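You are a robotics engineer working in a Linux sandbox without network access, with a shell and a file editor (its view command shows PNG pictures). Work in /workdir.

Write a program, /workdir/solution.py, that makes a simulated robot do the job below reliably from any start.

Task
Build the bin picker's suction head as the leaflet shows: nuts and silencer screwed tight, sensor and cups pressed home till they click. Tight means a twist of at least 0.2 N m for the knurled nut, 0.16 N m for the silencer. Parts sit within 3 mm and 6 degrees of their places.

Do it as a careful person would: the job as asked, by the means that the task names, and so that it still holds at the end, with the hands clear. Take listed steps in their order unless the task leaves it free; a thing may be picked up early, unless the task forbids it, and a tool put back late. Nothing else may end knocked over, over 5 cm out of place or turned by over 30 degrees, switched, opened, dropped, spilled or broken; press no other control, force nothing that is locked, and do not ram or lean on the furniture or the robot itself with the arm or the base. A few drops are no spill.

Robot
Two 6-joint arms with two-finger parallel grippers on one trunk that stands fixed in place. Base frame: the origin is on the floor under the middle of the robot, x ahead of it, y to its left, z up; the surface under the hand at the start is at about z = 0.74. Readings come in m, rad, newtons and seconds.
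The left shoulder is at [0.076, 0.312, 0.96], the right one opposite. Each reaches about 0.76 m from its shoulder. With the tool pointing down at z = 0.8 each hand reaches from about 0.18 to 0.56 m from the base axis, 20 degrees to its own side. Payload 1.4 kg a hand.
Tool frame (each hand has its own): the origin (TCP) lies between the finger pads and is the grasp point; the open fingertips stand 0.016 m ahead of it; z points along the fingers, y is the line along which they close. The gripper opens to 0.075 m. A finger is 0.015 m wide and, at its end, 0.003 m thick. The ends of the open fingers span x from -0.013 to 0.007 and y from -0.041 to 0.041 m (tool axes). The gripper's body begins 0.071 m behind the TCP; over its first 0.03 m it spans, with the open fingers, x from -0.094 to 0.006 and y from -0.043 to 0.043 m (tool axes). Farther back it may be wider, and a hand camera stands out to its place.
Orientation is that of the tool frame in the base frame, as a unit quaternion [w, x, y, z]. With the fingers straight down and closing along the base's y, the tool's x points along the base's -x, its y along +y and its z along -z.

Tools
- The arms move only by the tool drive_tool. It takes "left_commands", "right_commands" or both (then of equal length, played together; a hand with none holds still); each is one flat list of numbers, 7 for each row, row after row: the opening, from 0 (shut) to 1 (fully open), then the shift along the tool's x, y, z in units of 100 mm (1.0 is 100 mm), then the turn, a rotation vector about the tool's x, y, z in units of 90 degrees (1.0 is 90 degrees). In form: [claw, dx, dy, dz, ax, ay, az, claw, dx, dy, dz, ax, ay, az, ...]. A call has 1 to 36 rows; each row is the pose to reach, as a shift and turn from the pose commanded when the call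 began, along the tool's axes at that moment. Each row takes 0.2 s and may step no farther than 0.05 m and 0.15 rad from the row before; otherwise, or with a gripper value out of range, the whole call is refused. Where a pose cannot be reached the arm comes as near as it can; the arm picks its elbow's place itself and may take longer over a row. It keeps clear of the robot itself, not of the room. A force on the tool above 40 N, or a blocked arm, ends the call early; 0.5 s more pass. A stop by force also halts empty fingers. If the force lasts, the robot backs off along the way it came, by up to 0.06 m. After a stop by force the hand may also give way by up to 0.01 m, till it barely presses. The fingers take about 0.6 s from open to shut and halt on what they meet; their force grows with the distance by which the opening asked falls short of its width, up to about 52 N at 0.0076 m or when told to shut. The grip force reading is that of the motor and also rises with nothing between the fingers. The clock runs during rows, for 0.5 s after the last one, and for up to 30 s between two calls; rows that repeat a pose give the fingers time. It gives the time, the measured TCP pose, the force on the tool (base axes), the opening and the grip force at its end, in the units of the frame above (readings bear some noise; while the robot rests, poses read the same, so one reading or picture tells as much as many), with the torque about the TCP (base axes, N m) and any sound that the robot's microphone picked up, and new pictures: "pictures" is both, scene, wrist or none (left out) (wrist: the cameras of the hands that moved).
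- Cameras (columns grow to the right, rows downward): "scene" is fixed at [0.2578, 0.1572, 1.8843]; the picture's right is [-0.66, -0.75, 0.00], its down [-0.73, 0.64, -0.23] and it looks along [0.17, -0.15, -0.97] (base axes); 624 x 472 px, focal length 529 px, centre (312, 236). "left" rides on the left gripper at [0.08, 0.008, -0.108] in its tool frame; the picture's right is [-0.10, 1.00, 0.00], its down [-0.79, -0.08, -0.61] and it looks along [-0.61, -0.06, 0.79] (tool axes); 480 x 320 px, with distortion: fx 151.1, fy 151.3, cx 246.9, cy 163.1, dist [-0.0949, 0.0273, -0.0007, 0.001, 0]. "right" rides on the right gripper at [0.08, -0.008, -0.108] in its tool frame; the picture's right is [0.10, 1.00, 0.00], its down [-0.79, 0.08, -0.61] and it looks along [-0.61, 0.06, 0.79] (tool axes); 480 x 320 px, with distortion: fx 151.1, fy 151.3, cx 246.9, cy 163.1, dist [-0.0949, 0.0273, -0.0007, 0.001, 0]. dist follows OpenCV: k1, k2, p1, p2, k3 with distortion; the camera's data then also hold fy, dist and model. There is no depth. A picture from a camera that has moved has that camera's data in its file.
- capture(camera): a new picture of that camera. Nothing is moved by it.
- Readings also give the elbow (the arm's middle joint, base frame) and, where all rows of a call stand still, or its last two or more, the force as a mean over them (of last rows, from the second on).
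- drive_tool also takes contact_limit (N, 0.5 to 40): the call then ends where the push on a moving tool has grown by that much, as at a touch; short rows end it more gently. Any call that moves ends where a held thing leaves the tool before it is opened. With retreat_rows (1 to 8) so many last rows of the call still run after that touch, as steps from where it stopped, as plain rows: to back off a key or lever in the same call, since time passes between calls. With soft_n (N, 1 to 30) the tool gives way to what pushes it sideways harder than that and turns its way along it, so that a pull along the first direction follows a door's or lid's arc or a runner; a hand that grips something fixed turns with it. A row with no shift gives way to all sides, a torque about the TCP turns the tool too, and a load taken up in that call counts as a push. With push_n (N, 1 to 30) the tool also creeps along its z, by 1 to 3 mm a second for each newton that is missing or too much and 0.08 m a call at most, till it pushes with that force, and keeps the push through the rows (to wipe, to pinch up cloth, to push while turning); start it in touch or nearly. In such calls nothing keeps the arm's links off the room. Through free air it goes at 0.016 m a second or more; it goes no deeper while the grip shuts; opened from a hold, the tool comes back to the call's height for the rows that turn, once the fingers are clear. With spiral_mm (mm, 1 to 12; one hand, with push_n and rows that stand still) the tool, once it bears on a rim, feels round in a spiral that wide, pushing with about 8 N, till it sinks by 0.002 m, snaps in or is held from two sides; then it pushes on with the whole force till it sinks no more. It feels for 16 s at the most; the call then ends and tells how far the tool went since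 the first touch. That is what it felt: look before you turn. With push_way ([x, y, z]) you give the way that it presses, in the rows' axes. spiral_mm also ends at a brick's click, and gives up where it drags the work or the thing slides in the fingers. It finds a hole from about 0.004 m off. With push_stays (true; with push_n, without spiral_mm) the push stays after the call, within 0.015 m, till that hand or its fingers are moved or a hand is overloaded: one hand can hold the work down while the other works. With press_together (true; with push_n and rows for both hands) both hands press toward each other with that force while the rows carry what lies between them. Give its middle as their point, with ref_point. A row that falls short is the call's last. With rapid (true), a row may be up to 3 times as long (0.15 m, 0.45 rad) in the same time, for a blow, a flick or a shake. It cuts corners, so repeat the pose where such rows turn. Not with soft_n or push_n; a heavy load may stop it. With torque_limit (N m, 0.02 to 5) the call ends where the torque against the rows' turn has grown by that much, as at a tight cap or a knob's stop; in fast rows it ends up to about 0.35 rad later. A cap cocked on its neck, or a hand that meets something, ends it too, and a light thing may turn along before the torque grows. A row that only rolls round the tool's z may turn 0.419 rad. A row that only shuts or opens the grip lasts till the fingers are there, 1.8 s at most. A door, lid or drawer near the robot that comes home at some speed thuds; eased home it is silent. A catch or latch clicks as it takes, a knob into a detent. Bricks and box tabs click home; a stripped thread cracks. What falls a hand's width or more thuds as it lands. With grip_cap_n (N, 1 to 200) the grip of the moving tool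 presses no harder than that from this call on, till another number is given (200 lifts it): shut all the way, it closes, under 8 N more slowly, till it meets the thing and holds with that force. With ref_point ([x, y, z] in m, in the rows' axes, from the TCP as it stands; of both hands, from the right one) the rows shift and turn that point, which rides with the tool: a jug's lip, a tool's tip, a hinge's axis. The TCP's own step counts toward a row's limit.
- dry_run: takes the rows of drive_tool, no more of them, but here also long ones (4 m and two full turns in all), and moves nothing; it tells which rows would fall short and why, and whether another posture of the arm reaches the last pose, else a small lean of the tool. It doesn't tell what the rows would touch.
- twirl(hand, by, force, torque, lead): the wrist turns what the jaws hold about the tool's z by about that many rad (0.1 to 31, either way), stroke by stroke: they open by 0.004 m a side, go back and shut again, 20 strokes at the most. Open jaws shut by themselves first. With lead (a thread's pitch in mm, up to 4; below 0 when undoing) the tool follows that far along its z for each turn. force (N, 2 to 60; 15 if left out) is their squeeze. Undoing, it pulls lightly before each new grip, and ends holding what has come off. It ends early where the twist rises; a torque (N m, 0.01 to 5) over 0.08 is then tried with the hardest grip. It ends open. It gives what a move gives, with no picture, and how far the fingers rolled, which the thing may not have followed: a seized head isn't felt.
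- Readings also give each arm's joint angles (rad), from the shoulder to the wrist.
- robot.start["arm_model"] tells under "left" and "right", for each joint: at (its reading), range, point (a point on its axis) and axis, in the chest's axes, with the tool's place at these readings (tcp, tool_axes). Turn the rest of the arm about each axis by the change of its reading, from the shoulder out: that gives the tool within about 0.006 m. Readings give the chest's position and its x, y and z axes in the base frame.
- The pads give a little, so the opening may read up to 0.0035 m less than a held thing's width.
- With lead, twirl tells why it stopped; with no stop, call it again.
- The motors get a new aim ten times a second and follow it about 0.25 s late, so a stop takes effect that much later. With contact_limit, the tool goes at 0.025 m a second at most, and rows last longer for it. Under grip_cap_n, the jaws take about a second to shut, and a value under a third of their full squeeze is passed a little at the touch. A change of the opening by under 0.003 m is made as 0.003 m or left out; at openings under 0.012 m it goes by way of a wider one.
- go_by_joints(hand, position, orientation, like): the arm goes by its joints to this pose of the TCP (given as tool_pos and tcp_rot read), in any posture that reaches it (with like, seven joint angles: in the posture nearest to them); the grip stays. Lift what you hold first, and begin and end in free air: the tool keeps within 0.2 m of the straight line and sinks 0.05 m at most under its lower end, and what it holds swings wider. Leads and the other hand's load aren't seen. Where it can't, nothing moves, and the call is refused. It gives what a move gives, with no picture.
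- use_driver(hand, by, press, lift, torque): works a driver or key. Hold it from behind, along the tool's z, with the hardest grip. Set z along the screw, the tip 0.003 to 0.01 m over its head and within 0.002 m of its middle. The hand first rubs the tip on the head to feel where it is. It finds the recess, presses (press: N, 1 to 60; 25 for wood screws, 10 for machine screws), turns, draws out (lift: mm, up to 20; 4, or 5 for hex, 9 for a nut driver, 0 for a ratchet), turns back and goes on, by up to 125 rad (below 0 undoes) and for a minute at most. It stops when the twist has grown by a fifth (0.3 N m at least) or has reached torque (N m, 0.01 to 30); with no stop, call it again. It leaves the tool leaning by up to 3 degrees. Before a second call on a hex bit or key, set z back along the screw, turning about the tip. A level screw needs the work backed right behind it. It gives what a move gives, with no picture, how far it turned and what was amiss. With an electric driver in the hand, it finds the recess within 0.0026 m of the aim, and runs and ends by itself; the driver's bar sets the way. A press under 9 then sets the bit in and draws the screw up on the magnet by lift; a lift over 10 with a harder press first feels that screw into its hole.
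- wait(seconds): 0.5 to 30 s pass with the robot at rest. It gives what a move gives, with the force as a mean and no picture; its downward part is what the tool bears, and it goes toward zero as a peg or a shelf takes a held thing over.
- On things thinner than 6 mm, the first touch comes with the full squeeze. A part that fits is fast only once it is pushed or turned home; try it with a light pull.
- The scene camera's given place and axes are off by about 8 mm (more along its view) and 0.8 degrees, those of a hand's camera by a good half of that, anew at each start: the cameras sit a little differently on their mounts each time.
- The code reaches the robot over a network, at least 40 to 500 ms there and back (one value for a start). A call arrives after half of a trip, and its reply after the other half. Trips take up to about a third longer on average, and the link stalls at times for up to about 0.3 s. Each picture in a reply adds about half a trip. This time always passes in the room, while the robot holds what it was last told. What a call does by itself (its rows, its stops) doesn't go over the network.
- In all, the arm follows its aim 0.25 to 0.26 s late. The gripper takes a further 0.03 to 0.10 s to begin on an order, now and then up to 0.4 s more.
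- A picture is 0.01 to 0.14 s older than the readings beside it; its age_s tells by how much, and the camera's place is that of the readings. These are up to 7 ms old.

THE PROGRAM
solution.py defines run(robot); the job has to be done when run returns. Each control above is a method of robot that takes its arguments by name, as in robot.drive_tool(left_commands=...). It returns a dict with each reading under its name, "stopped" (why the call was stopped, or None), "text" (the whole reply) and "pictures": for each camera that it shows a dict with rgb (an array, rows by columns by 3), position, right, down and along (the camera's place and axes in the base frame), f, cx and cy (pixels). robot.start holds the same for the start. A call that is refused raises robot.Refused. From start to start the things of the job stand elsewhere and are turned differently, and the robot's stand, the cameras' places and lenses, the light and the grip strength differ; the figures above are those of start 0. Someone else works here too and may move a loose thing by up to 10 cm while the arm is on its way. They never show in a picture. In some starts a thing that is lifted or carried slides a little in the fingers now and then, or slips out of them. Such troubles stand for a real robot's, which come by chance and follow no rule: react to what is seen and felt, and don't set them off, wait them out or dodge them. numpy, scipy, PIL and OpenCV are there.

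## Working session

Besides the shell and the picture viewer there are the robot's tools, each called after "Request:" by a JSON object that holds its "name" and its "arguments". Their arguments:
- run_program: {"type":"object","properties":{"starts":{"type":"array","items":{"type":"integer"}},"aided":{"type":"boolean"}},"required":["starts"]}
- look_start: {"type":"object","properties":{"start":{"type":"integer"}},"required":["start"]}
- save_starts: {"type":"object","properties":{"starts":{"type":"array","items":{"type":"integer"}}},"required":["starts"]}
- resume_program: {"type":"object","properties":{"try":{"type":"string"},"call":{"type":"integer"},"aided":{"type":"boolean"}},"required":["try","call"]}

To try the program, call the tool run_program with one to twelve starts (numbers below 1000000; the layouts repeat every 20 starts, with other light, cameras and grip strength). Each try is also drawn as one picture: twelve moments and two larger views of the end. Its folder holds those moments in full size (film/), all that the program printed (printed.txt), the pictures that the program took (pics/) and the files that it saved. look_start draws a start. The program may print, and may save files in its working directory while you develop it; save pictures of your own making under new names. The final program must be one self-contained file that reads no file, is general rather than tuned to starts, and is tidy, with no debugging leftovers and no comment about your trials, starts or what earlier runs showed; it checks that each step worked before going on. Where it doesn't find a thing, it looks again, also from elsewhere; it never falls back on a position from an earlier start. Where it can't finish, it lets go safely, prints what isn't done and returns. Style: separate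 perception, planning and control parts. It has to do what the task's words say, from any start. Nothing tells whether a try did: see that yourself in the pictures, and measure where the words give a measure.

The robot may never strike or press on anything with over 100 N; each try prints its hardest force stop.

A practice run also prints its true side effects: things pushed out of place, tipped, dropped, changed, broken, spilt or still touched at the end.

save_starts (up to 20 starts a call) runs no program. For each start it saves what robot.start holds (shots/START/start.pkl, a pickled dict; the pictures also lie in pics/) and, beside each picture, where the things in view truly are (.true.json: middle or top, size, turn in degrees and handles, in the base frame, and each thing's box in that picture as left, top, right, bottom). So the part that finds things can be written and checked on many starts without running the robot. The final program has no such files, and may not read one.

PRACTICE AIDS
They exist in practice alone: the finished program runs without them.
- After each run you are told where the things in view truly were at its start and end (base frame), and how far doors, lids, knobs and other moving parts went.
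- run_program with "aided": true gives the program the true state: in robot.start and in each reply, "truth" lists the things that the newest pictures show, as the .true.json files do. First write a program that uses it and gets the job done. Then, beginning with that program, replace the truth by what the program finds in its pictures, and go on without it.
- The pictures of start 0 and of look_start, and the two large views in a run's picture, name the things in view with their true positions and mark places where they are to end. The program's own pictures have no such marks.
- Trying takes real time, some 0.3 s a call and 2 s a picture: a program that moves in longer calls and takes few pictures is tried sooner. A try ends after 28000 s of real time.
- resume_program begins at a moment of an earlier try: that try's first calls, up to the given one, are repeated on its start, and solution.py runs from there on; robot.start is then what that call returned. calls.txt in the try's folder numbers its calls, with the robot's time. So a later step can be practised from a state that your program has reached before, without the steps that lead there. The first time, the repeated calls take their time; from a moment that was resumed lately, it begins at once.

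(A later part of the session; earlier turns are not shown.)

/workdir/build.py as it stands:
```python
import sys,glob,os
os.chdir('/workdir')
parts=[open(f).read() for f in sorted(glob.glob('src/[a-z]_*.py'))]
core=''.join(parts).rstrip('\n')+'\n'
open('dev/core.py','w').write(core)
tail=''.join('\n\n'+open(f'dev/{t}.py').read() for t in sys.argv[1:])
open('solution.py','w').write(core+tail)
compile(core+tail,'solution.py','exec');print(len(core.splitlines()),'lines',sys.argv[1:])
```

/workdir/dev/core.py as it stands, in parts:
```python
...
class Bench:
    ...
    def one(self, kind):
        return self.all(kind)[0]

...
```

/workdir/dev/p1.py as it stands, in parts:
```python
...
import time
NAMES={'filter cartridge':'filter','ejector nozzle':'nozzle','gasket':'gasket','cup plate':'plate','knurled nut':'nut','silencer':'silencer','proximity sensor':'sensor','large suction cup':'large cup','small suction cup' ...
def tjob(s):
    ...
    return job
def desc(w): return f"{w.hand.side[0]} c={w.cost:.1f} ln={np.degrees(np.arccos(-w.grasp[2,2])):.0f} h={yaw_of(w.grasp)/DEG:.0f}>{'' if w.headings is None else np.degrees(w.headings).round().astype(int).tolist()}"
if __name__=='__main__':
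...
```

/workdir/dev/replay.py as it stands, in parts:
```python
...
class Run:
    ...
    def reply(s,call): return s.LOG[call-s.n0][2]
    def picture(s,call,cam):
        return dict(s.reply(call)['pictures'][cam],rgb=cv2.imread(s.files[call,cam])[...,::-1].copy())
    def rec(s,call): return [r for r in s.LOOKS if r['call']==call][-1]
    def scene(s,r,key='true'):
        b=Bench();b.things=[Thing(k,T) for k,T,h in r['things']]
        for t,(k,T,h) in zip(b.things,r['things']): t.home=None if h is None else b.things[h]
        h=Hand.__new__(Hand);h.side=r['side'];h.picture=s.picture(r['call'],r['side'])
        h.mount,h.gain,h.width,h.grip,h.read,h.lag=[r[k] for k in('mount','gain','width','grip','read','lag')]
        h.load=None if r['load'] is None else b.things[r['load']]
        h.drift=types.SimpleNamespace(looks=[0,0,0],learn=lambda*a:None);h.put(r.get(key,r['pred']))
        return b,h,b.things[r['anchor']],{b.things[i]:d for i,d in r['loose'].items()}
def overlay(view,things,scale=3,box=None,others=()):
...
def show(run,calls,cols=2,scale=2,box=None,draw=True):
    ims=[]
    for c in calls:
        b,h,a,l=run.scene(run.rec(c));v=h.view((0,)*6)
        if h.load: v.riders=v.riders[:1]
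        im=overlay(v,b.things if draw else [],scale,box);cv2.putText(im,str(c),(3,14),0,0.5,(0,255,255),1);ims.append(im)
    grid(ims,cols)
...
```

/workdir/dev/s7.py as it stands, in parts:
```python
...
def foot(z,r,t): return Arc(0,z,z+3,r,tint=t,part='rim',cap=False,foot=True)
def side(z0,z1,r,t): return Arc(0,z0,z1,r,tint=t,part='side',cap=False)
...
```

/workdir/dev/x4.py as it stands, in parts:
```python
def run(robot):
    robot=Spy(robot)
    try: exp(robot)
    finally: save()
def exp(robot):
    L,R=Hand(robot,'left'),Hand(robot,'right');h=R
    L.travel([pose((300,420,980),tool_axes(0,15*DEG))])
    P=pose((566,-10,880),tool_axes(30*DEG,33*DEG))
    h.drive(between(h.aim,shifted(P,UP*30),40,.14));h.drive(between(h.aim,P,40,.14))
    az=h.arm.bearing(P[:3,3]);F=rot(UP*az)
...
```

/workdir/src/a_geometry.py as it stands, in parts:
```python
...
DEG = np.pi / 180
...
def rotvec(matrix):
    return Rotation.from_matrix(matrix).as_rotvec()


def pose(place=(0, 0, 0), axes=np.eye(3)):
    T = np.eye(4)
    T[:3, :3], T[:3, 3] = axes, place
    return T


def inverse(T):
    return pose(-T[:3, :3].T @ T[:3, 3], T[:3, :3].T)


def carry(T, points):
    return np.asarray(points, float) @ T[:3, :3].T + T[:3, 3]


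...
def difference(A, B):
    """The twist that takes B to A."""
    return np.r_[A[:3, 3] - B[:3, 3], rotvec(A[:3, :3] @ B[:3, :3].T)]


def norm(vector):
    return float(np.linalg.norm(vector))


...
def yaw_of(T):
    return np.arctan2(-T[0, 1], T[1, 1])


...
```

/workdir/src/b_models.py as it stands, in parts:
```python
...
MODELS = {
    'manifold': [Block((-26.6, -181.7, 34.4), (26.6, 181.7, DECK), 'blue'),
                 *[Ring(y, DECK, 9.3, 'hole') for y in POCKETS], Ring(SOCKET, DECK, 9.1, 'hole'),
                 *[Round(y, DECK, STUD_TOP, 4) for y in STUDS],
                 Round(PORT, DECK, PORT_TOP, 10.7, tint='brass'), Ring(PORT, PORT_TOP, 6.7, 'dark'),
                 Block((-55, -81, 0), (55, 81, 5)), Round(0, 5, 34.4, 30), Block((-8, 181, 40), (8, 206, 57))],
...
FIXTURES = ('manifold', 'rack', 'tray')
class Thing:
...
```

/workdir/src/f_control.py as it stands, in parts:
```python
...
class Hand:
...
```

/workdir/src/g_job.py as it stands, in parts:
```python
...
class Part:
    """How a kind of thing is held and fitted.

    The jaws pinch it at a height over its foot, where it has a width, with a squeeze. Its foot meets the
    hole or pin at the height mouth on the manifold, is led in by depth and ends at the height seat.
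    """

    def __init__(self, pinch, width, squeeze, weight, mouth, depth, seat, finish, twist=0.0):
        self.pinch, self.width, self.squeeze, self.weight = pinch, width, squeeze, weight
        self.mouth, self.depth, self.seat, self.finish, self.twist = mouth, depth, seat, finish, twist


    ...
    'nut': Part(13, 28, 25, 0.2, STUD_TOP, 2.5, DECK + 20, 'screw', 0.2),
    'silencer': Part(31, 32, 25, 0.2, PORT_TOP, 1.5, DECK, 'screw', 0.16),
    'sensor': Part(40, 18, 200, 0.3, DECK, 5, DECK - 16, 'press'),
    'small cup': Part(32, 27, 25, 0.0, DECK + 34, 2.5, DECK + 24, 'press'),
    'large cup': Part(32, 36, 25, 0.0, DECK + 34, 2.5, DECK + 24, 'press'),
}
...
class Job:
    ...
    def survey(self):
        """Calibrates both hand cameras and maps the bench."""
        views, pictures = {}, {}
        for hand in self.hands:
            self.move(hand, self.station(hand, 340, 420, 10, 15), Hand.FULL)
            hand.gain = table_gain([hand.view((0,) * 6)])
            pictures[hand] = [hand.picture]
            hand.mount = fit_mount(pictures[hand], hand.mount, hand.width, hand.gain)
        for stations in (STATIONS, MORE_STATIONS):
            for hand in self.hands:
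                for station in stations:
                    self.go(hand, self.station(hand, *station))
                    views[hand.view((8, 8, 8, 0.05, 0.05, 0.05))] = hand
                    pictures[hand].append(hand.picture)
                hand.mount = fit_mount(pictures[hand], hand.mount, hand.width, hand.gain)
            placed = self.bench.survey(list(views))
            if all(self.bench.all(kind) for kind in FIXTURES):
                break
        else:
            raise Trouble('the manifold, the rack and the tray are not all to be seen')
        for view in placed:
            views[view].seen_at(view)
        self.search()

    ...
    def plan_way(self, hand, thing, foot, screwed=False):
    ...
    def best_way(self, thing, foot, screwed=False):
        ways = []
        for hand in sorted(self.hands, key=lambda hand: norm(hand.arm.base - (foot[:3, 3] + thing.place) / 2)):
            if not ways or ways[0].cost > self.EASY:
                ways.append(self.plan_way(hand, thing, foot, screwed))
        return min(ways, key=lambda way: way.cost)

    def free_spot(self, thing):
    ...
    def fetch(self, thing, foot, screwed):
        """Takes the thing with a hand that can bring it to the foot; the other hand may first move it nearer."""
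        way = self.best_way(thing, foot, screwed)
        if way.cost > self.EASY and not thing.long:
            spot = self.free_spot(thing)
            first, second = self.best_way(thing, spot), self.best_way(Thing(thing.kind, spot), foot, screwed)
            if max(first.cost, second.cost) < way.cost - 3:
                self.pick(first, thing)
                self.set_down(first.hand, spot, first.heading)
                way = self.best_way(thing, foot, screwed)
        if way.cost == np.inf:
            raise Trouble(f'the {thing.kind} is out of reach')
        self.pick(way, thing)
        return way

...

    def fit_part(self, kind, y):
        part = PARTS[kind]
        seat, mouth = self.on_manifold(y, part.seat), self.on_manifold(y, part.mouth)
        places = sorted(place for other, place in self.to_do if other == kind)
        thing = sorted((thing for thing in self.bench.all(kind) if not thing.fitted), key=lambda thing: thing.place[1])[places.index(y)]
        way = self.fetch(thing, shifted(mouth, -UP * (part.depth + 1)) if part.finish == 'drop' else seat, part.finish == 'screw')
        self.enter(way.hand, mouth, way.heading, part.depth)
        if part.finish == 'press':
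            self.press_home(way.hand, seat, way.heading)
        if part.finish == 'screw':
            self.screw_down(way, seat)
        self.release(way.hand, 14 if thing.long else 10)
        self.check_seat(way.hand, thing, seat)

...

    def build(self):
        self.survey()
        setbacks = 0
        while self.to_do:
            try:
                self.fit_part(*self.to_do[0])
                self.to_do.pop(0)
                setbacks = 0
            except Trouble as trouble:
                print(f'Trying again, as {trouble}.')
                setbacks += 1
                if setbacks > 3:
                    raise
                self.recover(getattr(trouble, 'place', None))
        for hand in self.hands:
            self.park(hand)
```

View /workdir/shots/5/pics/000_scene.png

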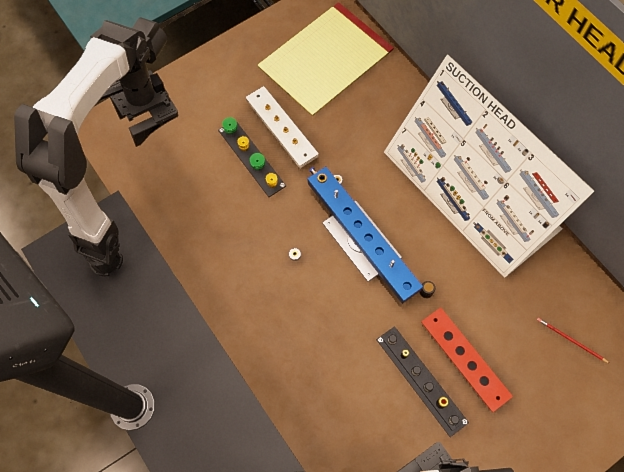

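```bash
cd /workdir && python3 - <<'EOF'
import re
s=open('src/g_job.py').read()
s=s.replace('''        ways = []
        for hand in sorted(self.hands, key=lambda hand: norm(hand.arm.base - (foot[:3, 3] + thing.place) / 2)):
            if not ways or ways[0].cost > self.EASY:
                ways.append(self.plan_way(hand, thing, foot, screwed))
        return min(ways, key=lambda way: way.cost)
''','''        return min((self.plan_way(hand, thing, foot, screwed) for hand in self.hands), key=lambda way: way.cost)
''')
s=s.replace('''            first, second = self.best_way(thing, spot), self.best_way(Thing(thing.kind, spot), foot, screwed)
''','''            first, start = self.best_way(thing, spot), thing.T
            thing.T = spot
            second, thing.T = self.best_way(thing, foot, screwed), start
''')
s=s.replace('''    def build(self):
        self.survey()
        setbacks = 0
''','''    def build(self):
        if not self.bench.things:
            self.survey()
        setbacks = 0
''')
s+='''

def run(robot):
    job = Job(robot)
    try:
        job.build()
    except (Trouble, robot.Refused) as trouble:
        print(f'Stopped, as {trouble}. Not done: {job.to_do}.')
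'''
open('src/g_job.py','w').write(s)
EOF
cat > dev/devlib.py <<'EOF'
# ---- dev helpers
import pickle,time,os,sys,traceback,builtins,types
np.set_printoptions(suppress=True,linewidth=220,formatter={'float':lambda x:f'{x:.1f}'},legacy='1.25')
LOG=[];LOOKS=[];SNAPS={};DEV=open('dev.txt','w',buffering=1)
def dev(*a): builtins.print(*a,file=DEV)
def print(*a): dev('!!!!',f'[{ROBOT.n}]',*a);builtins.print(f'[{ROBOT.n}]',*a)
NAMES={'filter cartridge':'filter','ejector nozzle':'nozzle','gasket':'gasket','cup plate':'plate','knurled nut':'nut','silencer':'silencer','proximity sensor':'sensor','large suction cup':'large cup','small suction cup':'small cup'}
class Spy:
    def __init__(s,robot):
        s.r=robot;s.start=robot.start;s.Refused=robot.Refused;s.n=0;s.last=robot.start;s.truth=robot.start.get('truth');s.t0=time.time()
        s.keep('start',{},robot.start)
    job=None
    def keep(s,name,kw,r):
        LOG.append((name,kw,{k:({c:{a:b for a,b in p.items() if a!='rgb'} for c,p in v.items()} if k=='pictures' else v) for k,v in r.items()},time.time()-s.t0))
        for c,p in r.get('pictures',{}).items(): p['call']=s.n;p['cam']=c
    def __getattr__(s,name):
        f=getattr(s.r,name)
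        def g(**kw):
            s.n+=1;r=f(**kw);s.last=r;s.keep(name,kw,r)
            if r.get('truth') and r.get('pictures'): s.truth=r['truth']
            return r
        return g
def true_of(robot,thing):
    ts=[t for t in (robot.truth or []) if NAMES.get(t['name'])==thing.kind]
    if not ts: return None
    c=carry(thing.T,(0,0,thing.height/2))
    try:
        M=robot.job.bench.one('manifold').T;o=np.array([50,-50,0])*(start_no()%20==16)
        Y=pose(np.array([565.5,49.5,740])+o);c=carry(Y@inverse(M),c)
    except Exception: pass
    t=min(ts,key=lambda t:norm(np.array(t['centre'])*1e3-c))
    return np.array(t['centre'])*1e3,c,t
def tell(robot,hand,tag,thing=None,goal=None):
    s=f'[{robot.n}] {hand.side[0]} {tag} w={hand.width:.1f} F={hand.force} Mz={hand.moment[2]:.2f}'
    if goal is not None:
        d=difference(hand.true,goal);s+=f' off={d[:3]} {d[3:]/DEG}'
    if thing is not None and hand.picture is not None:
        r=true_of(robot,thing)
        if r: s+=f' TRUE={r[0].round().astype(int)} {r[2]["tilt"]}/{r[2]["yaw"]:.0f} e-t={r[1]-r[0]}'
    if robot.last.get('stopped'): s+=' STOP '+str(robot.last['stopped'])
    dev(s)
def state(self,hand):
    return dict(call=hand.picture['call'],side=hand.side,pred=hand.true,read=hand.read,lag=hand.lag,mount=hand.mount,gain=hand.gain,width=hand.width,grip=hand.grip,
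             load=self.things.index(hand.load) if hand.load in self.things else None,things=[(t.kind,t.T,t.fitted) for t in self.things])
_look=Bench.look
def look(self,hand,loose=None):
    pred=hand.true;rec=state(self,hand);rec['loose']={self.things.index(t):d for t,d in (loose or {}).items()};LOOKS.append(rec)
    r=_look(self,hand,loose);rec['true']=hand.true;rec['after']=[t.T for t in self.things]
    fx=max((q for t,q in r.items() if t.kind in FIXTURES),default=-1)
    tell(hand.robot,hand,getattr(hand,'who','')+f' q={fx:.2f} sur={difference(hand.true,pred)[:3]} '+' '.join(f'{t.kind}:{r.get(t,-1):.2f}' for t in loose or {}),hand.load or next(iter(loose or {}),None),getattr(hand,'goal',None))
    return r
Bench.look=look
def save(): pickle.dump((LOG,LOOKS),open('log.pkl','wb'));pickle.dump(SNAPS,open('snaps.pkl','wb'))
_follow=Hand.follow
def follow(self,legs,picture=False,**o):
    try: return _follow(self,legs,picture,**o)
    finally:
        self.goal=next((l.goal for l in legs[::-1] if l.goal is not None),None);self.who=sys._getframe(1).f_code.co_name
        if self.who=='travel': self.who=sys._getframe(2).f_code.co_name
        if not picture or self.reply['stopped'] or self.emptied: tell(self.robot,self,self.who,None,self.goal)
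        snd=[l for l in self.reply['text'].splitlines() if not l.startswith(('left_','right_','chest','time_s','right joints','left joints'))]
        if snd: dev('      TEXT',snd)
Hand.follow=follow
_m=types.ModuleType('core');sys.modules['core']=_m
for _n,_c in list(globals().items()):
    if isinstance(_c,type) and _c.__module__==__name__: _c.__module__='core';setattr(_m,_n,_c)
Hand.__getstate__=lambda h:{k:v for k,v in h.__dict__.items() if k not in('robot','reply','picture')}
Job.__getstate__=lambda h:{k:v for k,v in h.__dict__.items() if k not in('robot',)}
Bench.__getstate__=lambda h:dict(h.__dict__,last_view=None)
_names={id(v):k for k,v in MODELS.items()}
Thing.__getstate__=lambda t:dict(t.__dict__,shapes=_names.get(id(t.shapes),t.shapes))
def _ss(t,d): t.__dict__.update(d);t.shapes=MODELS[d['shapes']] if isinstance(d['shapes'],str) else d['shapes']
Thing.__setstate__=_ss
def mark(name):
    dev(f'######## {name} call {ROBOT.n} t={ROBOT.last["time_s"]:.0f} cpu={time.process_time():.0f} real={time.time()-ROBOT.t0:.0f}');SNAPS[ROBOT.n]=pickle.dumps(ROBOT.job)
def restore(robot,run,call):
    job=pickle.loads(pickle.load(open(f'/workdir/runs/{run}/snaps.pkl','rb'))[call]);robot.n=call;LOG[0][1]['n0']=call
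    for p in robot.start.get('pictures',{}).values(): p['call']=call
    for h in job.hands: h.robot=robot;h.reply=robot.start;h.picture=robot.start.get('pictures',{}).get(h.side)
    job.robot=robot;robot.job=job
    return job
def start_no(): return int(os.getcwd().split('start')[-1].split('_')[0])
_init=Job.__init__
RESUME=None
def init(self,robot):
    if RESUME: self.__dict__.update(restore(robot,*RESUME).__dict__)
    else: _init(self,robot)
    robot.job=self
Job.__init__=init
_run=run
def run(robot):
    global ROBOT
    ROBOT=robot=Spy(robot)
    try: globals().get('exp',_run)(robot)
    except Exception: traceback.print_exc(file=sys.stdout);traceback.print_exc(file=DEV)
    finally: mark('end');save()
_lwl=Job.look_with_load
def lwl(self,hand):
    g=hand.grip;q=_lwl(self,hand);d=difference(hand.true@hand.grip,hand.true@g)
    r=true_of(hand.robot,hand.load);LOOKS[-1]['grip2']=hand.grip
    dev(f'      load q={q:.2f} moved={d[:3]} {d[3:]/DEG} foot={hand.load.place} rv={rotvec(hand.load.T[:3,:3])/DEG}',f'e-t={r[1]-r[0]}' if r else '')
    return q
Job.look_with_load=lwl
def _wrap(name,before):
    f=getattr(Job,name)
    def g(self,*a,**k): before(self,*a,**k);return f(self,*a,**k)
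    setattr(Job,name,g)
def desc(w): return f"{w.hand.side[0]} c={w.cost:.1f} ln={np.degrees(np.arccos(-w.grasp[2,2])):.0f} h={yaw_of(w.grasp)/DEG:.0f}>{'' if w.headings is None else np.degrees(w.headings).round().astype(int).tolist()}"
_wrap('fit_part',lambda s,*a:mark(f'fit {a}'))
_wrap('recover',lambda s,*a:mark(f'recover {a}'))
_wrap('pick',lambda s,w,t:dev(f'---- pick {t.kind} {t.place} {desc(w)}'))
_survey=Job.survey
def survey(self):
    _survey(self);dev('SURVEY',self.bench.one('manifold').place,f"{yaw_of(self.bench.one('manifold').T)/DEG:.1f}",*[f'{t.kind}{(r[1]-r[0])[:2]}' for t in self.bench.things for r in [true_of(ROBOT,t)] if r])
Job.survey=survey
EOF
python3 - <<'EOF'
s=open('/workdir/dev/replay.py').read()
s=s.replace('''b=Bench();b.things=[Thing(k,T) for k,T,h in r['things']]
        for t,(k,T,h) in zip(b.things,r['things']): t.home=None if h is None else b.things[h]''','''b=Bench();b.things=[Thing(k,T) for k,T,h in r['things']]
        for i,(t,(k,T,h)) in enumerate(zip(b.things,r['things'])):
            t.fitted=h
            if key=='true': t.T=r['after'][i]''')
s=s.replace("h.load=None if r['load'] is None","h.grip=r.get('grip2',h.grip) if key=='true' else h.grip\n        h.load=None if r['load'] is None")
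s=s.replace("return b,h,b.things[r['anchor']],{","return b,h,{").replace("b,h,a,l=run.scene","b,h,l=run.scene")
open('/workdir/dev/replay.py','w').write(s)
EOF
python3 build.py devlib
```

```text
1449 lines ['devlib']
```

Request:
{"name": "run_program", "arguments": {"starts": [0,1,2,3], "aided": true}}

```text
start 0: the program ran to its end; ended at 87 s after 31 calls; force stops 0; side effects: none; picture: runs/018_start0/film.png
truly, at the start (base frame, m): filter cartridge middle [0.476, -0.18, 0.757], turned -90.0 degrees; filter cartridge middle [0.476, -0.264, 0.757], turned -90.0 degrees; filter cartridge middle [0.476, -0.306, 0.757], turned -90.0 degrees; filter cartridge middle [0.476, -0.39, 0.757], turned -90.0 degrees; ejector nozzle middle [0.476, -0.222, 0.764], turned -90.0 degrees; gasket middle [0.581, -0.305, 0.756], turned -90.0 degrees; cup plate middle [0.581, 0.405, 0.769], turned -90.0 degrees; knurled nut middle [0.474, 0.149, 0.748], turned -90.0 degrees; knurled nut middle [0.425, 0.202, 0.748], turned -63.0 degrees; silencer middle [0.431, -0.02, 0.758], turned -59.0 degrees; proximity sensor middle [0.476, -0.348, 0.766], turned -90.0 degrees; large suction cup middle [0.476, 0.478, 0.763], turned -90.0 degrees; small suction cup middle [0.476, 0.416, 0.763], turned -90.0 degrees; small suction cup middle [0.476, 0.292, 0.763], turned -90.0 degrees; large suction cup middle [0.476, 0.354, 0.763], turned -90.0 degrees
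truly, at the end (base frame, m): filter cartridge middle [0.476, -0.18, 0.757], turned -90.0 degrees; filter cartridge middle [0.476, -0.264, 0.757], turned -90.0 degrees; filter cartridge middle [0.476, -0.306, 0.757], turned -90.0 degrees; filter cartridge middle [0.476, -0.39, 0.757], turned -90.0 degrees; ejector nozzle middle [0.476, -0.222, 0.764], turned -90.0 degrees; gasket middle [0.581, -0.305, 0.756], turned -90.0 degrees; cup plate middle [0.581, 0.405, 0.769], turned -90.0 degrees; knurled nut middle [0.474, 0.149, 0.748], turned -90.0 degrees; knurled nut middle [0.425, 0.202, 0.748], turned -63.0 degrees; silencer middle [0.431, -0.02, 0.758], turned -59.0 degrees; proximity sensor middle [0.476, -0.348, 0.766], turned -90.0 degrees; large suction cup middle [0.476, 0.478, 0.763], turned -90.0 degrees; small suction cup middle [0.476, 0.416, 0.763], turned -90.0 degrees; small suction cup middle [0.476, 0.292, 0.763], turned -90.0 degrees; large suction cup middle [0.476, 0.354, 0.763], turned -90.0 degrees; leaflet middle [0.822, 0.073, 0.873], turned -84.0 degrees
[9] Trying again, as the nozzle is not where it was.
[19] Trying again, as the jaws closed to 0 mm on the nozzle.
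[21] Trying again, as the nozzle is not where it was.
[31] Trying again, as the jaws closed to 0 mm on the nozzle.
[31] Stopped, as the jaws closed to 0 mm on the nozzle. Not done: [('nozzle', 160), ('filter', 60), ('filter', 20), ('filter', -20), ('filter', -60), ('gasket', 0), ('plate', 0), ('nut', 104), ('nut', -104), ('silencer', 160), ('sensor', -160), ('small cup', -20), ('small cup', 20), ('large cup', -60), ('large cup', 60)].

start 1: the program ran to its end; ended at 648 s after 233 calls; force stops 0; side effects: none; picture: runs/018_start1/film.png
truly, at the start (base frame, m): filter cartridge middle [0.476, -0.18, 0.757], turned -90.0 degrees; filter cartridge middle [0.476, -0.264, 0.757], turned -90.0 degrees; filter cartridge middle [0.476, -0.306, 0.757], turned -90.0 degrees; filter cartridge middle [0.476, -0.39, 0.757], turned -90.0 degrees; ejector nozzle middle [0.476, -0.222, 0.764], turned -90.0 degrees; gasket middle [0.581, -0.305, 0.756], turned -90.0 degrees; cup plate middle [0.581, 0.405, 0.769], turned -90.0 degrees; knurled nut middle [0.405, 0.077, 0.748], turned -57.0 degrees; knurled nut middle [0.473, 0.224, 0.748], turned -53.0 degrees; silencer middle [0.372, -0.047, 0.758], turned -90.0 degrees; proximity sensor middle [0.476, -0.348, 0.766], turned -90.0 degrees; large suction cup middle [0.476, 0.478, 0.763], turned -90.0 degrees; small suction cup middle [0.476, 0.416, 0.763], turned -90.0 degrees; small suction cup middle [0.476, 0.292, 0.763], turned -90.0 degrees; large suction cup middle [0.476, 0.354, 0.763], turned -90.0 degrees
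truly, at the end (base frame, m): filter cartridge middle [0.566, 0.07, 0.801], turned -57.0 degrees; filter cartridge middle [0.566, 0.027, 0.81], turned -33.0 degrees; filter cartridge middle [0.566, -0.011, 0.801], turned -48.0 degrees; ejector nozzle middle [0.566, 0.21, 0.808], turned -48.0 degrees; gasket middle [0.566, 0.049, 0.821], turned -90.0 degrees; cup plate middle [0.579, 0.059, 0.847], turned -90.0 degrees; knurled nut middle [0.405, 0.077, 0.748], turned -57.0 degrees; knurled nut middle [0.473, 0.224, 0.748], turned -53.0 degrees; silencer middle [0.372, -0.047, 0.758], turned -90.0 degrees; proximity sensor middle [0.476, -0.348, 0.766], turned -90.0 degrees; large suction cup middle [0.476, 0.478, 0.763], turned -90.0 degrees; small suction cup middle [0.476, 0.416, 0.763], turned -90.0 degrees; small suction cup middle [0.476, 0.292, 0.763], turned -90.0 degrees; large suction cup middle [0.476, 0.354, 0.763], turned -90.0 degrees; pencil middle [0.801, -0.41, 0.744], turned -70.0 degrees
[123] Trying again, as the plate does not go in.
[198] Trying again, as the plate does not go in.
[213] Trying again, as the plate does not sit in its place.
[233] Stopped, as the plate cannot be found. Not done: [('plate', 0), ('nut', 104), ('nut', -104), ('silencer', 160), ('sensor', -160), ('small cup', -20), ('small cup', 20), ('large cup', -60), ('large cup', 60)].

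start 2: the program ran to its end; ended at 117 s after 31 calls; force stops 0; side effects: none; picture: runs/018_start2/film.png
truly, at the start (base frame, m): filter cartridge middle [0.476, -0.18, 0.757], turned -90.0 degrees; filter cartridge middle [0.476, -0.264, 0.757], turned -90.0 degrees; filter cartridge middle [0.476, -0.306, 0.757], turned -90.0 degrees; filter cartridge middle [0.476, -0.39, 0.757], turned -90.0 degrees; ejector nozzle middle [0.476, -0.222, 0.764], turned -90.0 degrees; gasket middle [0.581, -0.305, 0.756], turned -90.0 degrees; cup plate middle [0.581, 0.405, 0.769], turned -90.0 degrees; knurled nut middle [0.438, 0.041, 0.748], turned -125.0 degrees; knurled nut middle [0.501, 0.127, 0.748], turned -125.0 degrees; silencer middle [0.492, -0.056, 0.758], turned -105.0 degrees; proximity sensor middle [0.476, -0.348, 0.766], turned -90.0 degrees; large suction cup middle [0.476, 0.478, 0.763], turned -90.0 degrees; small suction cup middle [0.476, 0.416, 0.763], turned -90.0 degrees; small suction cup middle [0.476, 0.292, 0.763], turned -90.0 degrees; large suction cup middle [0.476, 0.354, 0.763], turned -90.0 degrees
truly, at the end (base frame, m): filter cartridge middle [0.476, -0.18, 0.757], turned -90.0 degrees; filter cartridge middle [0.476, -0.264, 0.757], turned -90.0 degrees; filter cartridge middle [0.476, -0.306, 0.757], turned -90.0 degrees; filter cartridge middle [0.476, -0.39, 0.757], turned -90.0 degrees; ejector nozzle middle [0.476, -0.222, 0.764], turned -90.0 degrees; gasket middle [0.581, -0.305, 0.756], turned -90.0 degrees; cup plate middle [0.581, 0.405, 0.769], turned -90.0 degrees; knurled nut middle [0.438, 0.041, 0.748], turned -125.0 degrees; knurled nut middle [0.501, 0.127, 0.748], turned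 -125.0 degrees; silencer middle [0.492, -0.056, 0.758], turned -105.0 degrees; proximity sensor middle [0.476, -0.348, 0.766], turned -90.0 degrees; large suction cup middle [0.476, 0.478, 0.763], turned -90.0 degrees; small suction cup middle [0.476, 0.416, 0.763], turned -90.0 degrees; small suction cup middle [0.476, 0.292, 0.763], turned -90.0 degrees; large suction cup middle [0.476, 0.354, 0.763], turned -90.0 degrees
[31] Stopped, as the nut cannot be found. Not done: [('nozzle', 160), ('filter', 60), ('filter', 20), ('filter', -20), ('filter', -60), ('gasket', 0), ('plate', 0), ('nut', 104), ('nut', -104), ('silencer', 160), ('sensor', -160), ('small cup', -20), ('small cup', 20), ('large cup', -60), ('large cup', 60)].

start 3: the program ran to its end; ended at 1156 s after 314 calls; force stops 0; side effects: none; picture: runs/018_start3/film.png
truly, at the start (base frame, m): filter cartridge middle [0.476, -0.18, 0.757], turned -90.0 degrees; filter cartridge middle [0.476, -0.264, 0.757], turned -90.0 degrees; filter cartridge middle [0.476, -0.306, 0.757], turned -90.0 degrees; filter cartridge middle [0.476, -0.39, 0.757], turned -90.0 degrees; ejector nozzle middle [0.476, -0.222, 0.764], turned -90.0 degrees; gasket middle [0.581, -0.305, 0.756], turned -90.0 degrees; cup plate middle [0.581, 0.405, 0.769], turned -90.0 degrees; knurled nut middle [0.497, 0.025, 0.748], turned -95.0 degrees; knurled nut middle [0.429, 0.217, 0.748], turned -124.0 degrees; silencer middle [0.499, -0.111, 0.758], turned -87.0 degrees; proximity sensor middle [0.476, -0.348, 0.766], turned -90.0 degrees; large suction cup middle [0.476, 0.478, 0.763], turned -90.0 degrees; small suction cup middle [0.476, 0.416, 0.763], turned -90.0 degrees; small suction cup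 middle [0.476, 0.292, 0.763], turned -90.0 degrees; large suction cup middle [0.476, 0.354, 0.763], turned -90.0 degrees
truly, at the end (base frame, m): gasket middle [0.566, 0.05, 0.806], turned -90.0 degrees; cup plate middle [0.565, 0.05, 0.823], turned -90.0 degrees; knurled nut middle [0.566, -0.054, 0.832], turned -111.0 degrees; knurled nut middle [0.566, 0.154, 0.832], turned -151.0 degrees; silencer middle [0.566, 0.21, 0.822], turned -54.0 degrees; proximity sensor middle [0.566, -0.11, 0.81], turned -62.0 degrees; large suction cup middle [0.565, 0.11, 0.845], turned -154.0 degrees; small suction cup middle [0.565, 0.07, 0.845], turned -141.0 degrees; small suction cup middle [0.565, 0.03, 0.845], turned -118.0 degrees; large suction cup middle [0.565, -0.01, 0.845], turned -149.0 degrees
```

```bash
cd /workdir/runs; cut -c1-210 018_start0/dev.txt | head -50; grep -h '####\|SURVEY\|----\|!!!!' 018_start3/dev.txt | cut -c1-260
```

```text
[5] l move w=75.0 F=[-0.2 0.6 -1.6] Mz=0.02 off=[0.3 -0.4 -0.8] [0.1 -0.2 0.1]
SURVEY [567.4 50.4 740.0] -0.4 gasket[-1.0 -0.9] plate[0.6 0.1] large cup[0.1 0.5] large cup[0.5 0.8] small cup[0.3 0.5] small cup[0.3 0.9] sensor[-0.1 -0.4] nozzle[-0.6 -0.8] filter[-0.8 -0.6] filter[-0.6 -0.7
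######## fit ('nozzle', 160) call 7 t=19 cpu=12 real=40
---- pick nozzle [475.7 -221.3 744.0] l c=2.9 ln=48 h=-51>[-10]
[8] r move w=75.0 F=[0.5 0.7 1.1] Mz=-0.02 off=[-0.1 1.0 1.1] [-0.2 -0.0 -0.0]
      TEXT ['left hand out of reach, approached as far as the arm can: row 18 (row 18: the arm is stretched; short by 0.022 m and 0.052 rad)']
[9] l move q=0.62 sur=[5.4 16.9 23.2] nozzle:0.20 w=26.2 F=[2.9 -3.6 -2.2] Mz=0.02 off=[-11.2 50.8 138.1] [-1.1 -3.1 2.2] TRUE=[ 476 -222  764] 0/-90 e-t=[-0.6 -0.8 0.0]
!!!! [9] Trying again, as the nozzle is not where it was.
######## recover (array([475.7, -221.3, 744.0]),) call 9 t=38 cpu=14 real=51
[10] l move w=26.2 F=[-2.3 2.1 2.1] Mz=-0.03 off=[119.1 -580.9 66.2] [-12.7 -40.1 -56.8]
      TEXT ['left hand out of reach, approached as far as the arm can: row 3 (row 3: the arm is stretched; short by 0.004 m and 0.0 rad)']
      TEXT ['right hand out of reach, approached as far as the arm can: row 10 (row 10: the arm would meet the other arm; short by 0.013 m and 0.0 rad)']
[11] r move q=0.91 sur=[0.7 -4.1 1.1]  w=74.3 F=[0.6 -6.0 1.8] Mz=-0.12 off=[3.1 -26.5 30.2] [-3.4 -0.3 -3.5]
######## fit ('nozzle', 160) call 11 t=43 cpu=14 real=56
---- pick nozzle [475.6 -221.2 744.0] l c=2.9 ln=48 h=-51>[-10]
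[12] r move w=75.0 F=[1.1 -0.6 0.2] Mz=-0.01 off=[3.2 5.3 19.2] [0.7 -0.1 0.8]
[15] l move q=0.87 sur=[-0.5 -24.6 -21.3] nozzle:0.77 w=26.2 F=[-0.3 0.6 0.8] Mz=0.00 off=[-28.7 12.1 158.2] [0.4 -0.3 -0.0] TRUE=[ 476 -222  764] 0/-90 e-t=[-0.8 1.4 -0.0]
[16] l settle q=1.00 sur=[-10.7 -10.1 -24.3] nozzle:1.00 w=26.2 F=[4.0 -6.6 0.6] Mz=0.08 off=[-26.7 9.1 116.9] [0.6 -0.4 -0.4] TRUE=[ 476 -222  764] 0/-90 e-t=[-1.0 0.9 0.1]
[17] l settle q=1.00 sur=[-2.6 -4.6 -5.3] nozzle:0.90 w=26.2 F=[5.1 -5.8 0.4] Mz=0.08 off=[-17.4 12.6 130.9] [-1.3 -2.6 -0.4] TRUE=[ 476 -222  764] 0/-90 e-t=[-1.1 0.6 0.1]
[18] l settle q=1.00 sur=[0.5 -1.1 0.1] nozzle:0.93 w=26.2 F=[0.9 -1.5 -0.3] Mz=0.03 off=[-17.7 12.3 132.8] [-1.5 -3.0 -0.4] TRUE=[ 476 -222  764] 0/-90 e-t=[-1.2 0.3 0.1]
[19] l pick q=1.00 sur=[-0.8 -0.5 -0.2] nozzle:0.93 w=0.0 F=[0.6 -1.4 -0.4] Mz=0.01 TRUE=[ 476 -222  764] 0/-90 e-t=[-1.2 0.2 0.1]
!!!! [19] Trying again, as the jaws closed to 0 mm on the nozzle.
######## recover (None,) call 19 t=60 cpu=16 real=72
      TEXT ['left hand out of reach, approached as far as the arm can: row 10 (row 10: the arm is stretched; short by 0.008 m and 0.0 rad)']
######## fit ('nozzle', 160) call 20 t=62 cpu=16 real=74
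---- pick nozzle [475.0 -220.3 744.0] l c=2.8 ln=48 h=-51>[-10]
      TEXT ['left hand out of reach, approached as far as the arm can: row 5 (row 5: the arm is stretched; short by 0.008 m and 0.0 rad)']
[21] l move q=0.87 sur=[-1.2 1.3 -8.6] nozzle:0.00 w=12.0 F=[-1.9 2.0 0.5] Mz=-0.04 off=[-35.2 38.6 269.9] [-4.5 -5.5 -0.5] TRUE=[ 476 -222  764] 0/-90 e-t=[-1.2 0.2 0.0]
!!!! [21] Trying again, as the nozzle is not where it was.
######## recover (array([475.0, -220.3, 744.0]),) call 21 t=65 cpu=17 real=77
[23] l move w=26.0 F=[-1.3 0.9 -1.7] Mz=-0.02 off=[178.1 -419.1 104.7] [-10.2 -26.0 -40.4]
      TEXT ["left hand out of reach, approached as far as the arm can: row 5 (row 5: the arm can't take that pose from this posture; short by 0.021 m and 0.052 rad)"]
[24] r move q=0.89 sur=[-0.8 3.1 0.2]  w=75.0 F=[-0.3 0.8 0.8] Mz=-0.02 off=[-0.6 8.3 13.6] [0.9 0.1 1.3]
######## fit ('nozzle', 160) call 24 t=72 cpu=17 real=83
---- pick nozzle [475.6 -220.9 744.0] l c=2.9 ln=48 h=-51>[-10]
[25] r move w=75.0 F=[0.6 -0.9 0.5] Mz=-0.05 off=[1.9 2.3 9.3] [0.3 -0.1 0.5]
      TEXT ["left hand out of reach, approached as far as the arm can: row 1 (row 1: the arm can't take that pose from this posture; short by 0.006 m and 0.0 rad)"]
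[27] l move q=1.00 sur=[-7.1 2.1 -5.3] nozzle:0.79 w=26.0 F=[-3.9 2.6 -0.7] Mz=0.07 off=[41.9 208.7 256.5] [-1.3 5.3 17.8] TRUE=[ 476 -222  764] 0/-90 e-t=[-0.7 -0.9 0.0]
[28] l settle q=0.97 sur=[-0.0 -3.7 0.4] nozzle:0.74 w=26.0 F=[-0.2 0.8 1.3] Mz=0.00 off=[36.3 151.9 195.9] [-1.2 2.9 13.3] TRUE=[ 476 -222  764] 0/-90 e-t=[-1.0 -0.5 -0.1]
[29] l settle q=1.00 sur=[0.2 -1.1 -0.6] nozzle:0.84 w=26.0 F=[0.4 -1.1 0.9] Mz=-0.03 off=[35.9 151.7 191.1] [-0.9 3.2 13.3] TRUE=[ 476 -222  764] 0/-90 e-t=[-1.2 -0.2 -0.1]
[30] l settle q=1.00 sur=[0.0 -0.1 0.1] nozzle:0.81 w=26.0 F=[0.5 -0.9 1.0] Mz=-0.02 off=[36.2 151.3 191.2] [-0.9 3.2 13.3] TRUE=[ 476 -222  764] 0/-90 e-t=[-1.3 0.0 -0.1]
[31] l pick q=1.00 sur=[0.1 0.5 -0.1] nozzle:0.77 w=0.0 F=[-2.1 2.0 -1.3] Mz=-0.05 TRUE=[ 476 -222  764] 0/-90 e-t=[-1.1 0.1 -0.0]
!!!! [31] Trying again, as the jaws closed to 0 mm on the nozzle.
!!!! [31] Stopped, as the jaws closed to 0 mm on the nozzle. Not done: [('nozzle', 160), ('filter', 60), ('filter', 20), ('filter', -20), ('filter', -60), ('gasket', 0), ('plate', 0), ('nut', 104), ('nut', -104
######## end call 31 t=87 cpu=18 real=96
SURVEY [567.4 50.1 740.0] -0.3 gasket[-1.2 -2.0] plate[0.0 0.3] large cup[0.0 0.8] large cup[0.4 1.2] small cup[0.4 1.3] small cup[0.2 0.6] sensor[-0.2 -2.6] nozzle[-0.8 -1.9] filter[-0.7 -1.8] filter[-0.8 -2.2] filter[-0.2 -1.7] filter[-0.7 -1.9] silencer[-0.
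######## fit ('nozzle', 160) call 7 t=20 cpu=13 real=40
---- pick nozzle [475.6 -222.8 744.0] l c=3.0 ln=48 h=-52>[-10]
######## fit ('filter', 60) call 20 t=70 cpu=15 real=84
---- pick filter [476.5 -180.6 744.0] l c=2.1 ln=42 h=-49>[-21]
######## fit ('filter', 20) call 29 t=95 cpu=16 real=108
---- pick filter [475.5 -264.8 744.0] r c=2.1 ln=42 h=5>[36]
######## fit ('filter', -20) call 39 t=124 cpu=18 real=135
---- pick filter [475.1 -307.2 744.0] r c=1.6 ln=36 h=-1>[33]
######## fit ('filter', -60) call 46 t=146 cpu=19 real=155
---- pick filter [474.7 -390.7 744.0] r c=1.3 ln=33 h=-12>[30]
######## fit ('gasket', 0) call 53 t=169 cpu=20 real=178
---- pick gasket [579.7 -306.5 754.0] r c=1.4 ln=45 h=-0>
######## fit ('plate', 0) call 64 t=203 cpu=21 real=216
---- pick plate [584.9 405.8 754.0] l c=0.6 ln=32 h=-0>
######## fit ('nut', 104) call 74 t=233 cpu=23 real=247
---- pick nut [431.7 218.4 740.0] l c=3.4 ln=27 h=-12>[34, -66]
######## fit ('nut', -104) call 131 t=483 cpu=28 real=467
---- pick nut [497.9 25.8 740.0] r c=4.7 ln=39 h=17>[76, -24]
######## fit ('silencer', 160) call 205 t=783 cpu=36 real=752
---- pick silencer [499.4 -111.1 740.0] l c=3.8 ln=33 h=-43>[40, -60]
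######## fit ('sensor', -160) call 246 t=958 cpu=41 real=908
---- pick sensor [475.5 -349.5 744.0] r c=0.7 ln=24 h=-7>[21]
######## fit ('small cup', -20) call 258 t=991 cpu=42 real=939
---- pick small cup [479.4 293.6 746.0] l c=1.3 ln=33 h=-1>[-28]
######## fit ('small cup', 20) call 269 t=1028 cpu=45 real=983
---- pick small cup [480.3 418.4 746.0] l c=1.2 ln=30 h=16>[-34]
######## fit ('large cup', -60) call 285 t=1074 cpu=53 real=1045
---- pick large cup [479.6 355.9 746.0] l c=2.1 ln=39 h=8>[-51]
######## fit ('large cup', 60) call 300 t=1117 cpu=56 real=1103
---- pick large cup [480.7 480.3 746.0] l c=1.3 ln=27 h=23>[-41]
######## end call 314 t=1156 cpu=58 real=1156
```

```bash
cd /workdir/runs && grep -h 'SURVEY' 018_start1/dev.txt;  awk '/fit \(.filter., 20/,/fit \(.filter., -60/' 018_start1/dev.txt | cut -c1-210
```

```text
SURVEY [567.6 46.0 740.0] -0.5 gasket[-1.0 -1.3] plate[0.5 0.1] large cup[0.0 0.3] large cup[0.2 0.2] small cup[0.0 0.4] small cup[0.3 0.7] sensor[-0.1 -1.3] nozzle[-0.5 -1.1] filter[-0.7 -1.0] filter[-0.4 -1.0] filter[-0.6 -1.3] filter[-0.3 -0.9] silencer[-0.2 -0.3] nut[0.2 0.0] nut[-0.2 0.2]
######## fit ('filter', 20) call 23 t=82 cpu=15 real=94
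---- pick filter [475.3 -267.7 744.0] r c=2.1 ln=42 h=4>[36]
[24] l move w=26.6 F=[-0.5 -0.9 -1.5] Mz=-0.02 off=[1.3 -0.1 -0.9] [-0.3 0.2 0.2]
[25] r move q=0.97 sur=[-3.3 0.1 3.9] filter:0.85 w=30.6 F=[-1.4 0.6 1.0] Mz=-0.01 off=[-4.8 -0.8 2.4] [-0.2 0.5 -0.0] TRUE=[ 476 -264  757] 0/-90 e-t=[-0.4 -0.8 -0.0]
[26] r settle q=0.92 sur=[-0.8 -0.3 0.1] filter:0.47 w=30.6 F=[-0.9 -0.4 1.4] Mz=-0.03 off=[0.6 0.2 0.6] [0.2 -0.2 0.2] TRUE=[ 476 -264  757] 0/-90 e-t=[-0.5 -0.6 -0.0]
[27] r pick q=0.95 sur=[0.0 0.3 -0.1] filter:0.50 w=16.7 F=[-0.5 -0.1 0.5] Mz=-0.01 TRUE=[ 477 -264  758] 0/-90 e-t=[-1.3 -0.6 -0.5]
[28] r move q=0.95 sur=[-2.6 2.0 -4.2]  w=16.7 F=[9.9 7.0 -0.5] Mz=-0.02 off=[-2.5 0.1 -4.5] [-1.0 0.1 0.1] TRUE=[563  69 833] 1/-59 e-t=[-0.1 0.2 -0.6]
      load q=0.67 moved=[0.1 -0.0 0.8] [0.0 -0.0 0.0] foot=[565.3 65.5 820.2] rv=[-0.9 0.4 30.7] e-t=[0.0 0.2 0.2]
[29] r settle q=0.93 sur=[0.1 0.1 0.2]  w=16.7 F=[2.6 1.7 1.1] Mz=0.01 off=[0.2 0.5 1.5] [-0.1 -0.0 -0.0] TRUE=[566  70 824] 0/-59 e-t=[-0.3 -0.0 0.5]
      load q=0.65 moved=[0.1 -0.0 -0.0] [0.0 -0.0 0.0] foot=[568.0 66.4 811.5] rv=[-0.1 -0.0 30.6] e-t=[-0.3 -0.1 0.5]
[30] r enter q=0.94 sur=[0.4 0.5 0.2]  w=16.7 F=[0.5 -0.3 0.8] Mz=0.02 off=[-0.2 -0.3 -7.9] [-0.4 0.4 0.1] TRUE=[565  69 807] 0/-59 e-t=[0.2 0.1 0.1]
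      load q=0.78 moved=[-0.0 -0.0 -0.3] [-0.0 0.0 0.0] foot=[567.3 65.5 793.8] rv=[-0.3 0.6 30.7] e-t=[0.2 0.1 -0.2]
[31] r release q=0.97 sur=[0.4 -0.4 -0.5] filter:0.93 w=26.6 F=[1.5 -0.1 -1.4] Mz=0.03 off=[1.0 0.6 2.2] [0.1 -0.2 0.2] TRUE=[566  70 801] 0/-59 e-t=[-0.4 -0.6 0.3]
######## fit ('filter', -20) call 31 t=107 cpu=16 real=116
---- pick filter [474.7 -310.1 744.0] r c=1.6 ln=36 h=-1>[33]
[32] r move q=1.00 sur=[-0.0 0.5 0.1] filter:0.91 w=30.8 F=[0.8 0.7 1.1] Mz=-0.03 off=[-0.2 1.0 0.3] [0.1 -0.1 -0.0] TRUE=[ 476 -306  757] 0/-90 e-t=[-0.7 -1.0 -0.0]
[33] r settle q=0.94 sur=[-0.0 -1.1 -0.1] filter:0.47 w=30.8 F=[0.6 -0.5 0.4] Mz=-0.04 off=[-0.9 -0.3 -1.4] [0.1 -0.1 0.1] TRUE=[ 476 -306  757] 0/-90 e-t=[-0.7 -1.0 0.1]
[34] r pick q=0.95 sur=[-0.2 0.6 0.3] filter:0.70 w=16.7 F=[-1.3 -0.1 0.8] Mz=0.02 TRUE=[ 476 -307  757] 0/-90 e-t=[-0.6 -0.2 0.2]
[35] r move q=0.97 sur=[-0.9 0.7 0.5]  w=16.7 F=[1.3 1.4 0.4] Mz=0.02 off=[-0.9 0.5 -3.5] [-0.4 0.2 -0.2] TRUE=[565  30 833] 1/-56 e-t=[-0.5 -0.2 0.4]
      load q=0.80 moved=[0.1 0.0 0.2] [0.0 -0.0 0.0] foot=[566.5 26.2 820.6] rv=[-0.3 0.3 33.5] e-t=[-0.4 -0.2 0.6]
[36] r settle q=0.96 sur=[0.4 -0.6 0.3]  w=16.7 F=[-1.5 -0.5 0.7] Mz=-0.03 off=[1.2 0.2 2.1] [0.1 -0.0 0.3] TRUE=[567  29 825] 0/-56 e-t=[-0.3 0.7 0.1]
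      load q=0.74 moved=[0.0 -0.0 -0.1] [-0.0 0.0 -0.0] foot=[568.7 26.2 812.0] rv=[0.1 -0.0 33.9] e-t=[-0.3 0.7 0.0]
[37] r enter q=0.90 sur=[1.0 0.1 -0.2]  w=16.7 F=[-1.1 -0.8 0.4] Mz=-0.04 off=[0.3 -0.2 -7.5] [-0.0 0.6 -0.0] TRUE=[565  29 808] 0/-56 e-t=[0.6 0.3 -0.5]
      load q=0.90 moved=[-0.0 0.0 -0.0] [-0.0 0.0 -0.0] foot=[567.4 25.8 794.5] rv=[0.1 0.6 33.6] e-t=[0.6 0.3 -0.5]
[38] r release q=0.96 sur=[-0.3 -0.3 -0.2] filter:0.96 w=26.8 F=[0.0 0.5 -1.5] Mz=0.00 off=[0.5 0.6 0.7] [-0.0 -0.1 0.0] TRUE=[566  29 801] 0/-56 e-t=[-0.3 0.4 -0.2]
######## fit ('filter', -60) call 38 t=128 cpu=17 real=137
```

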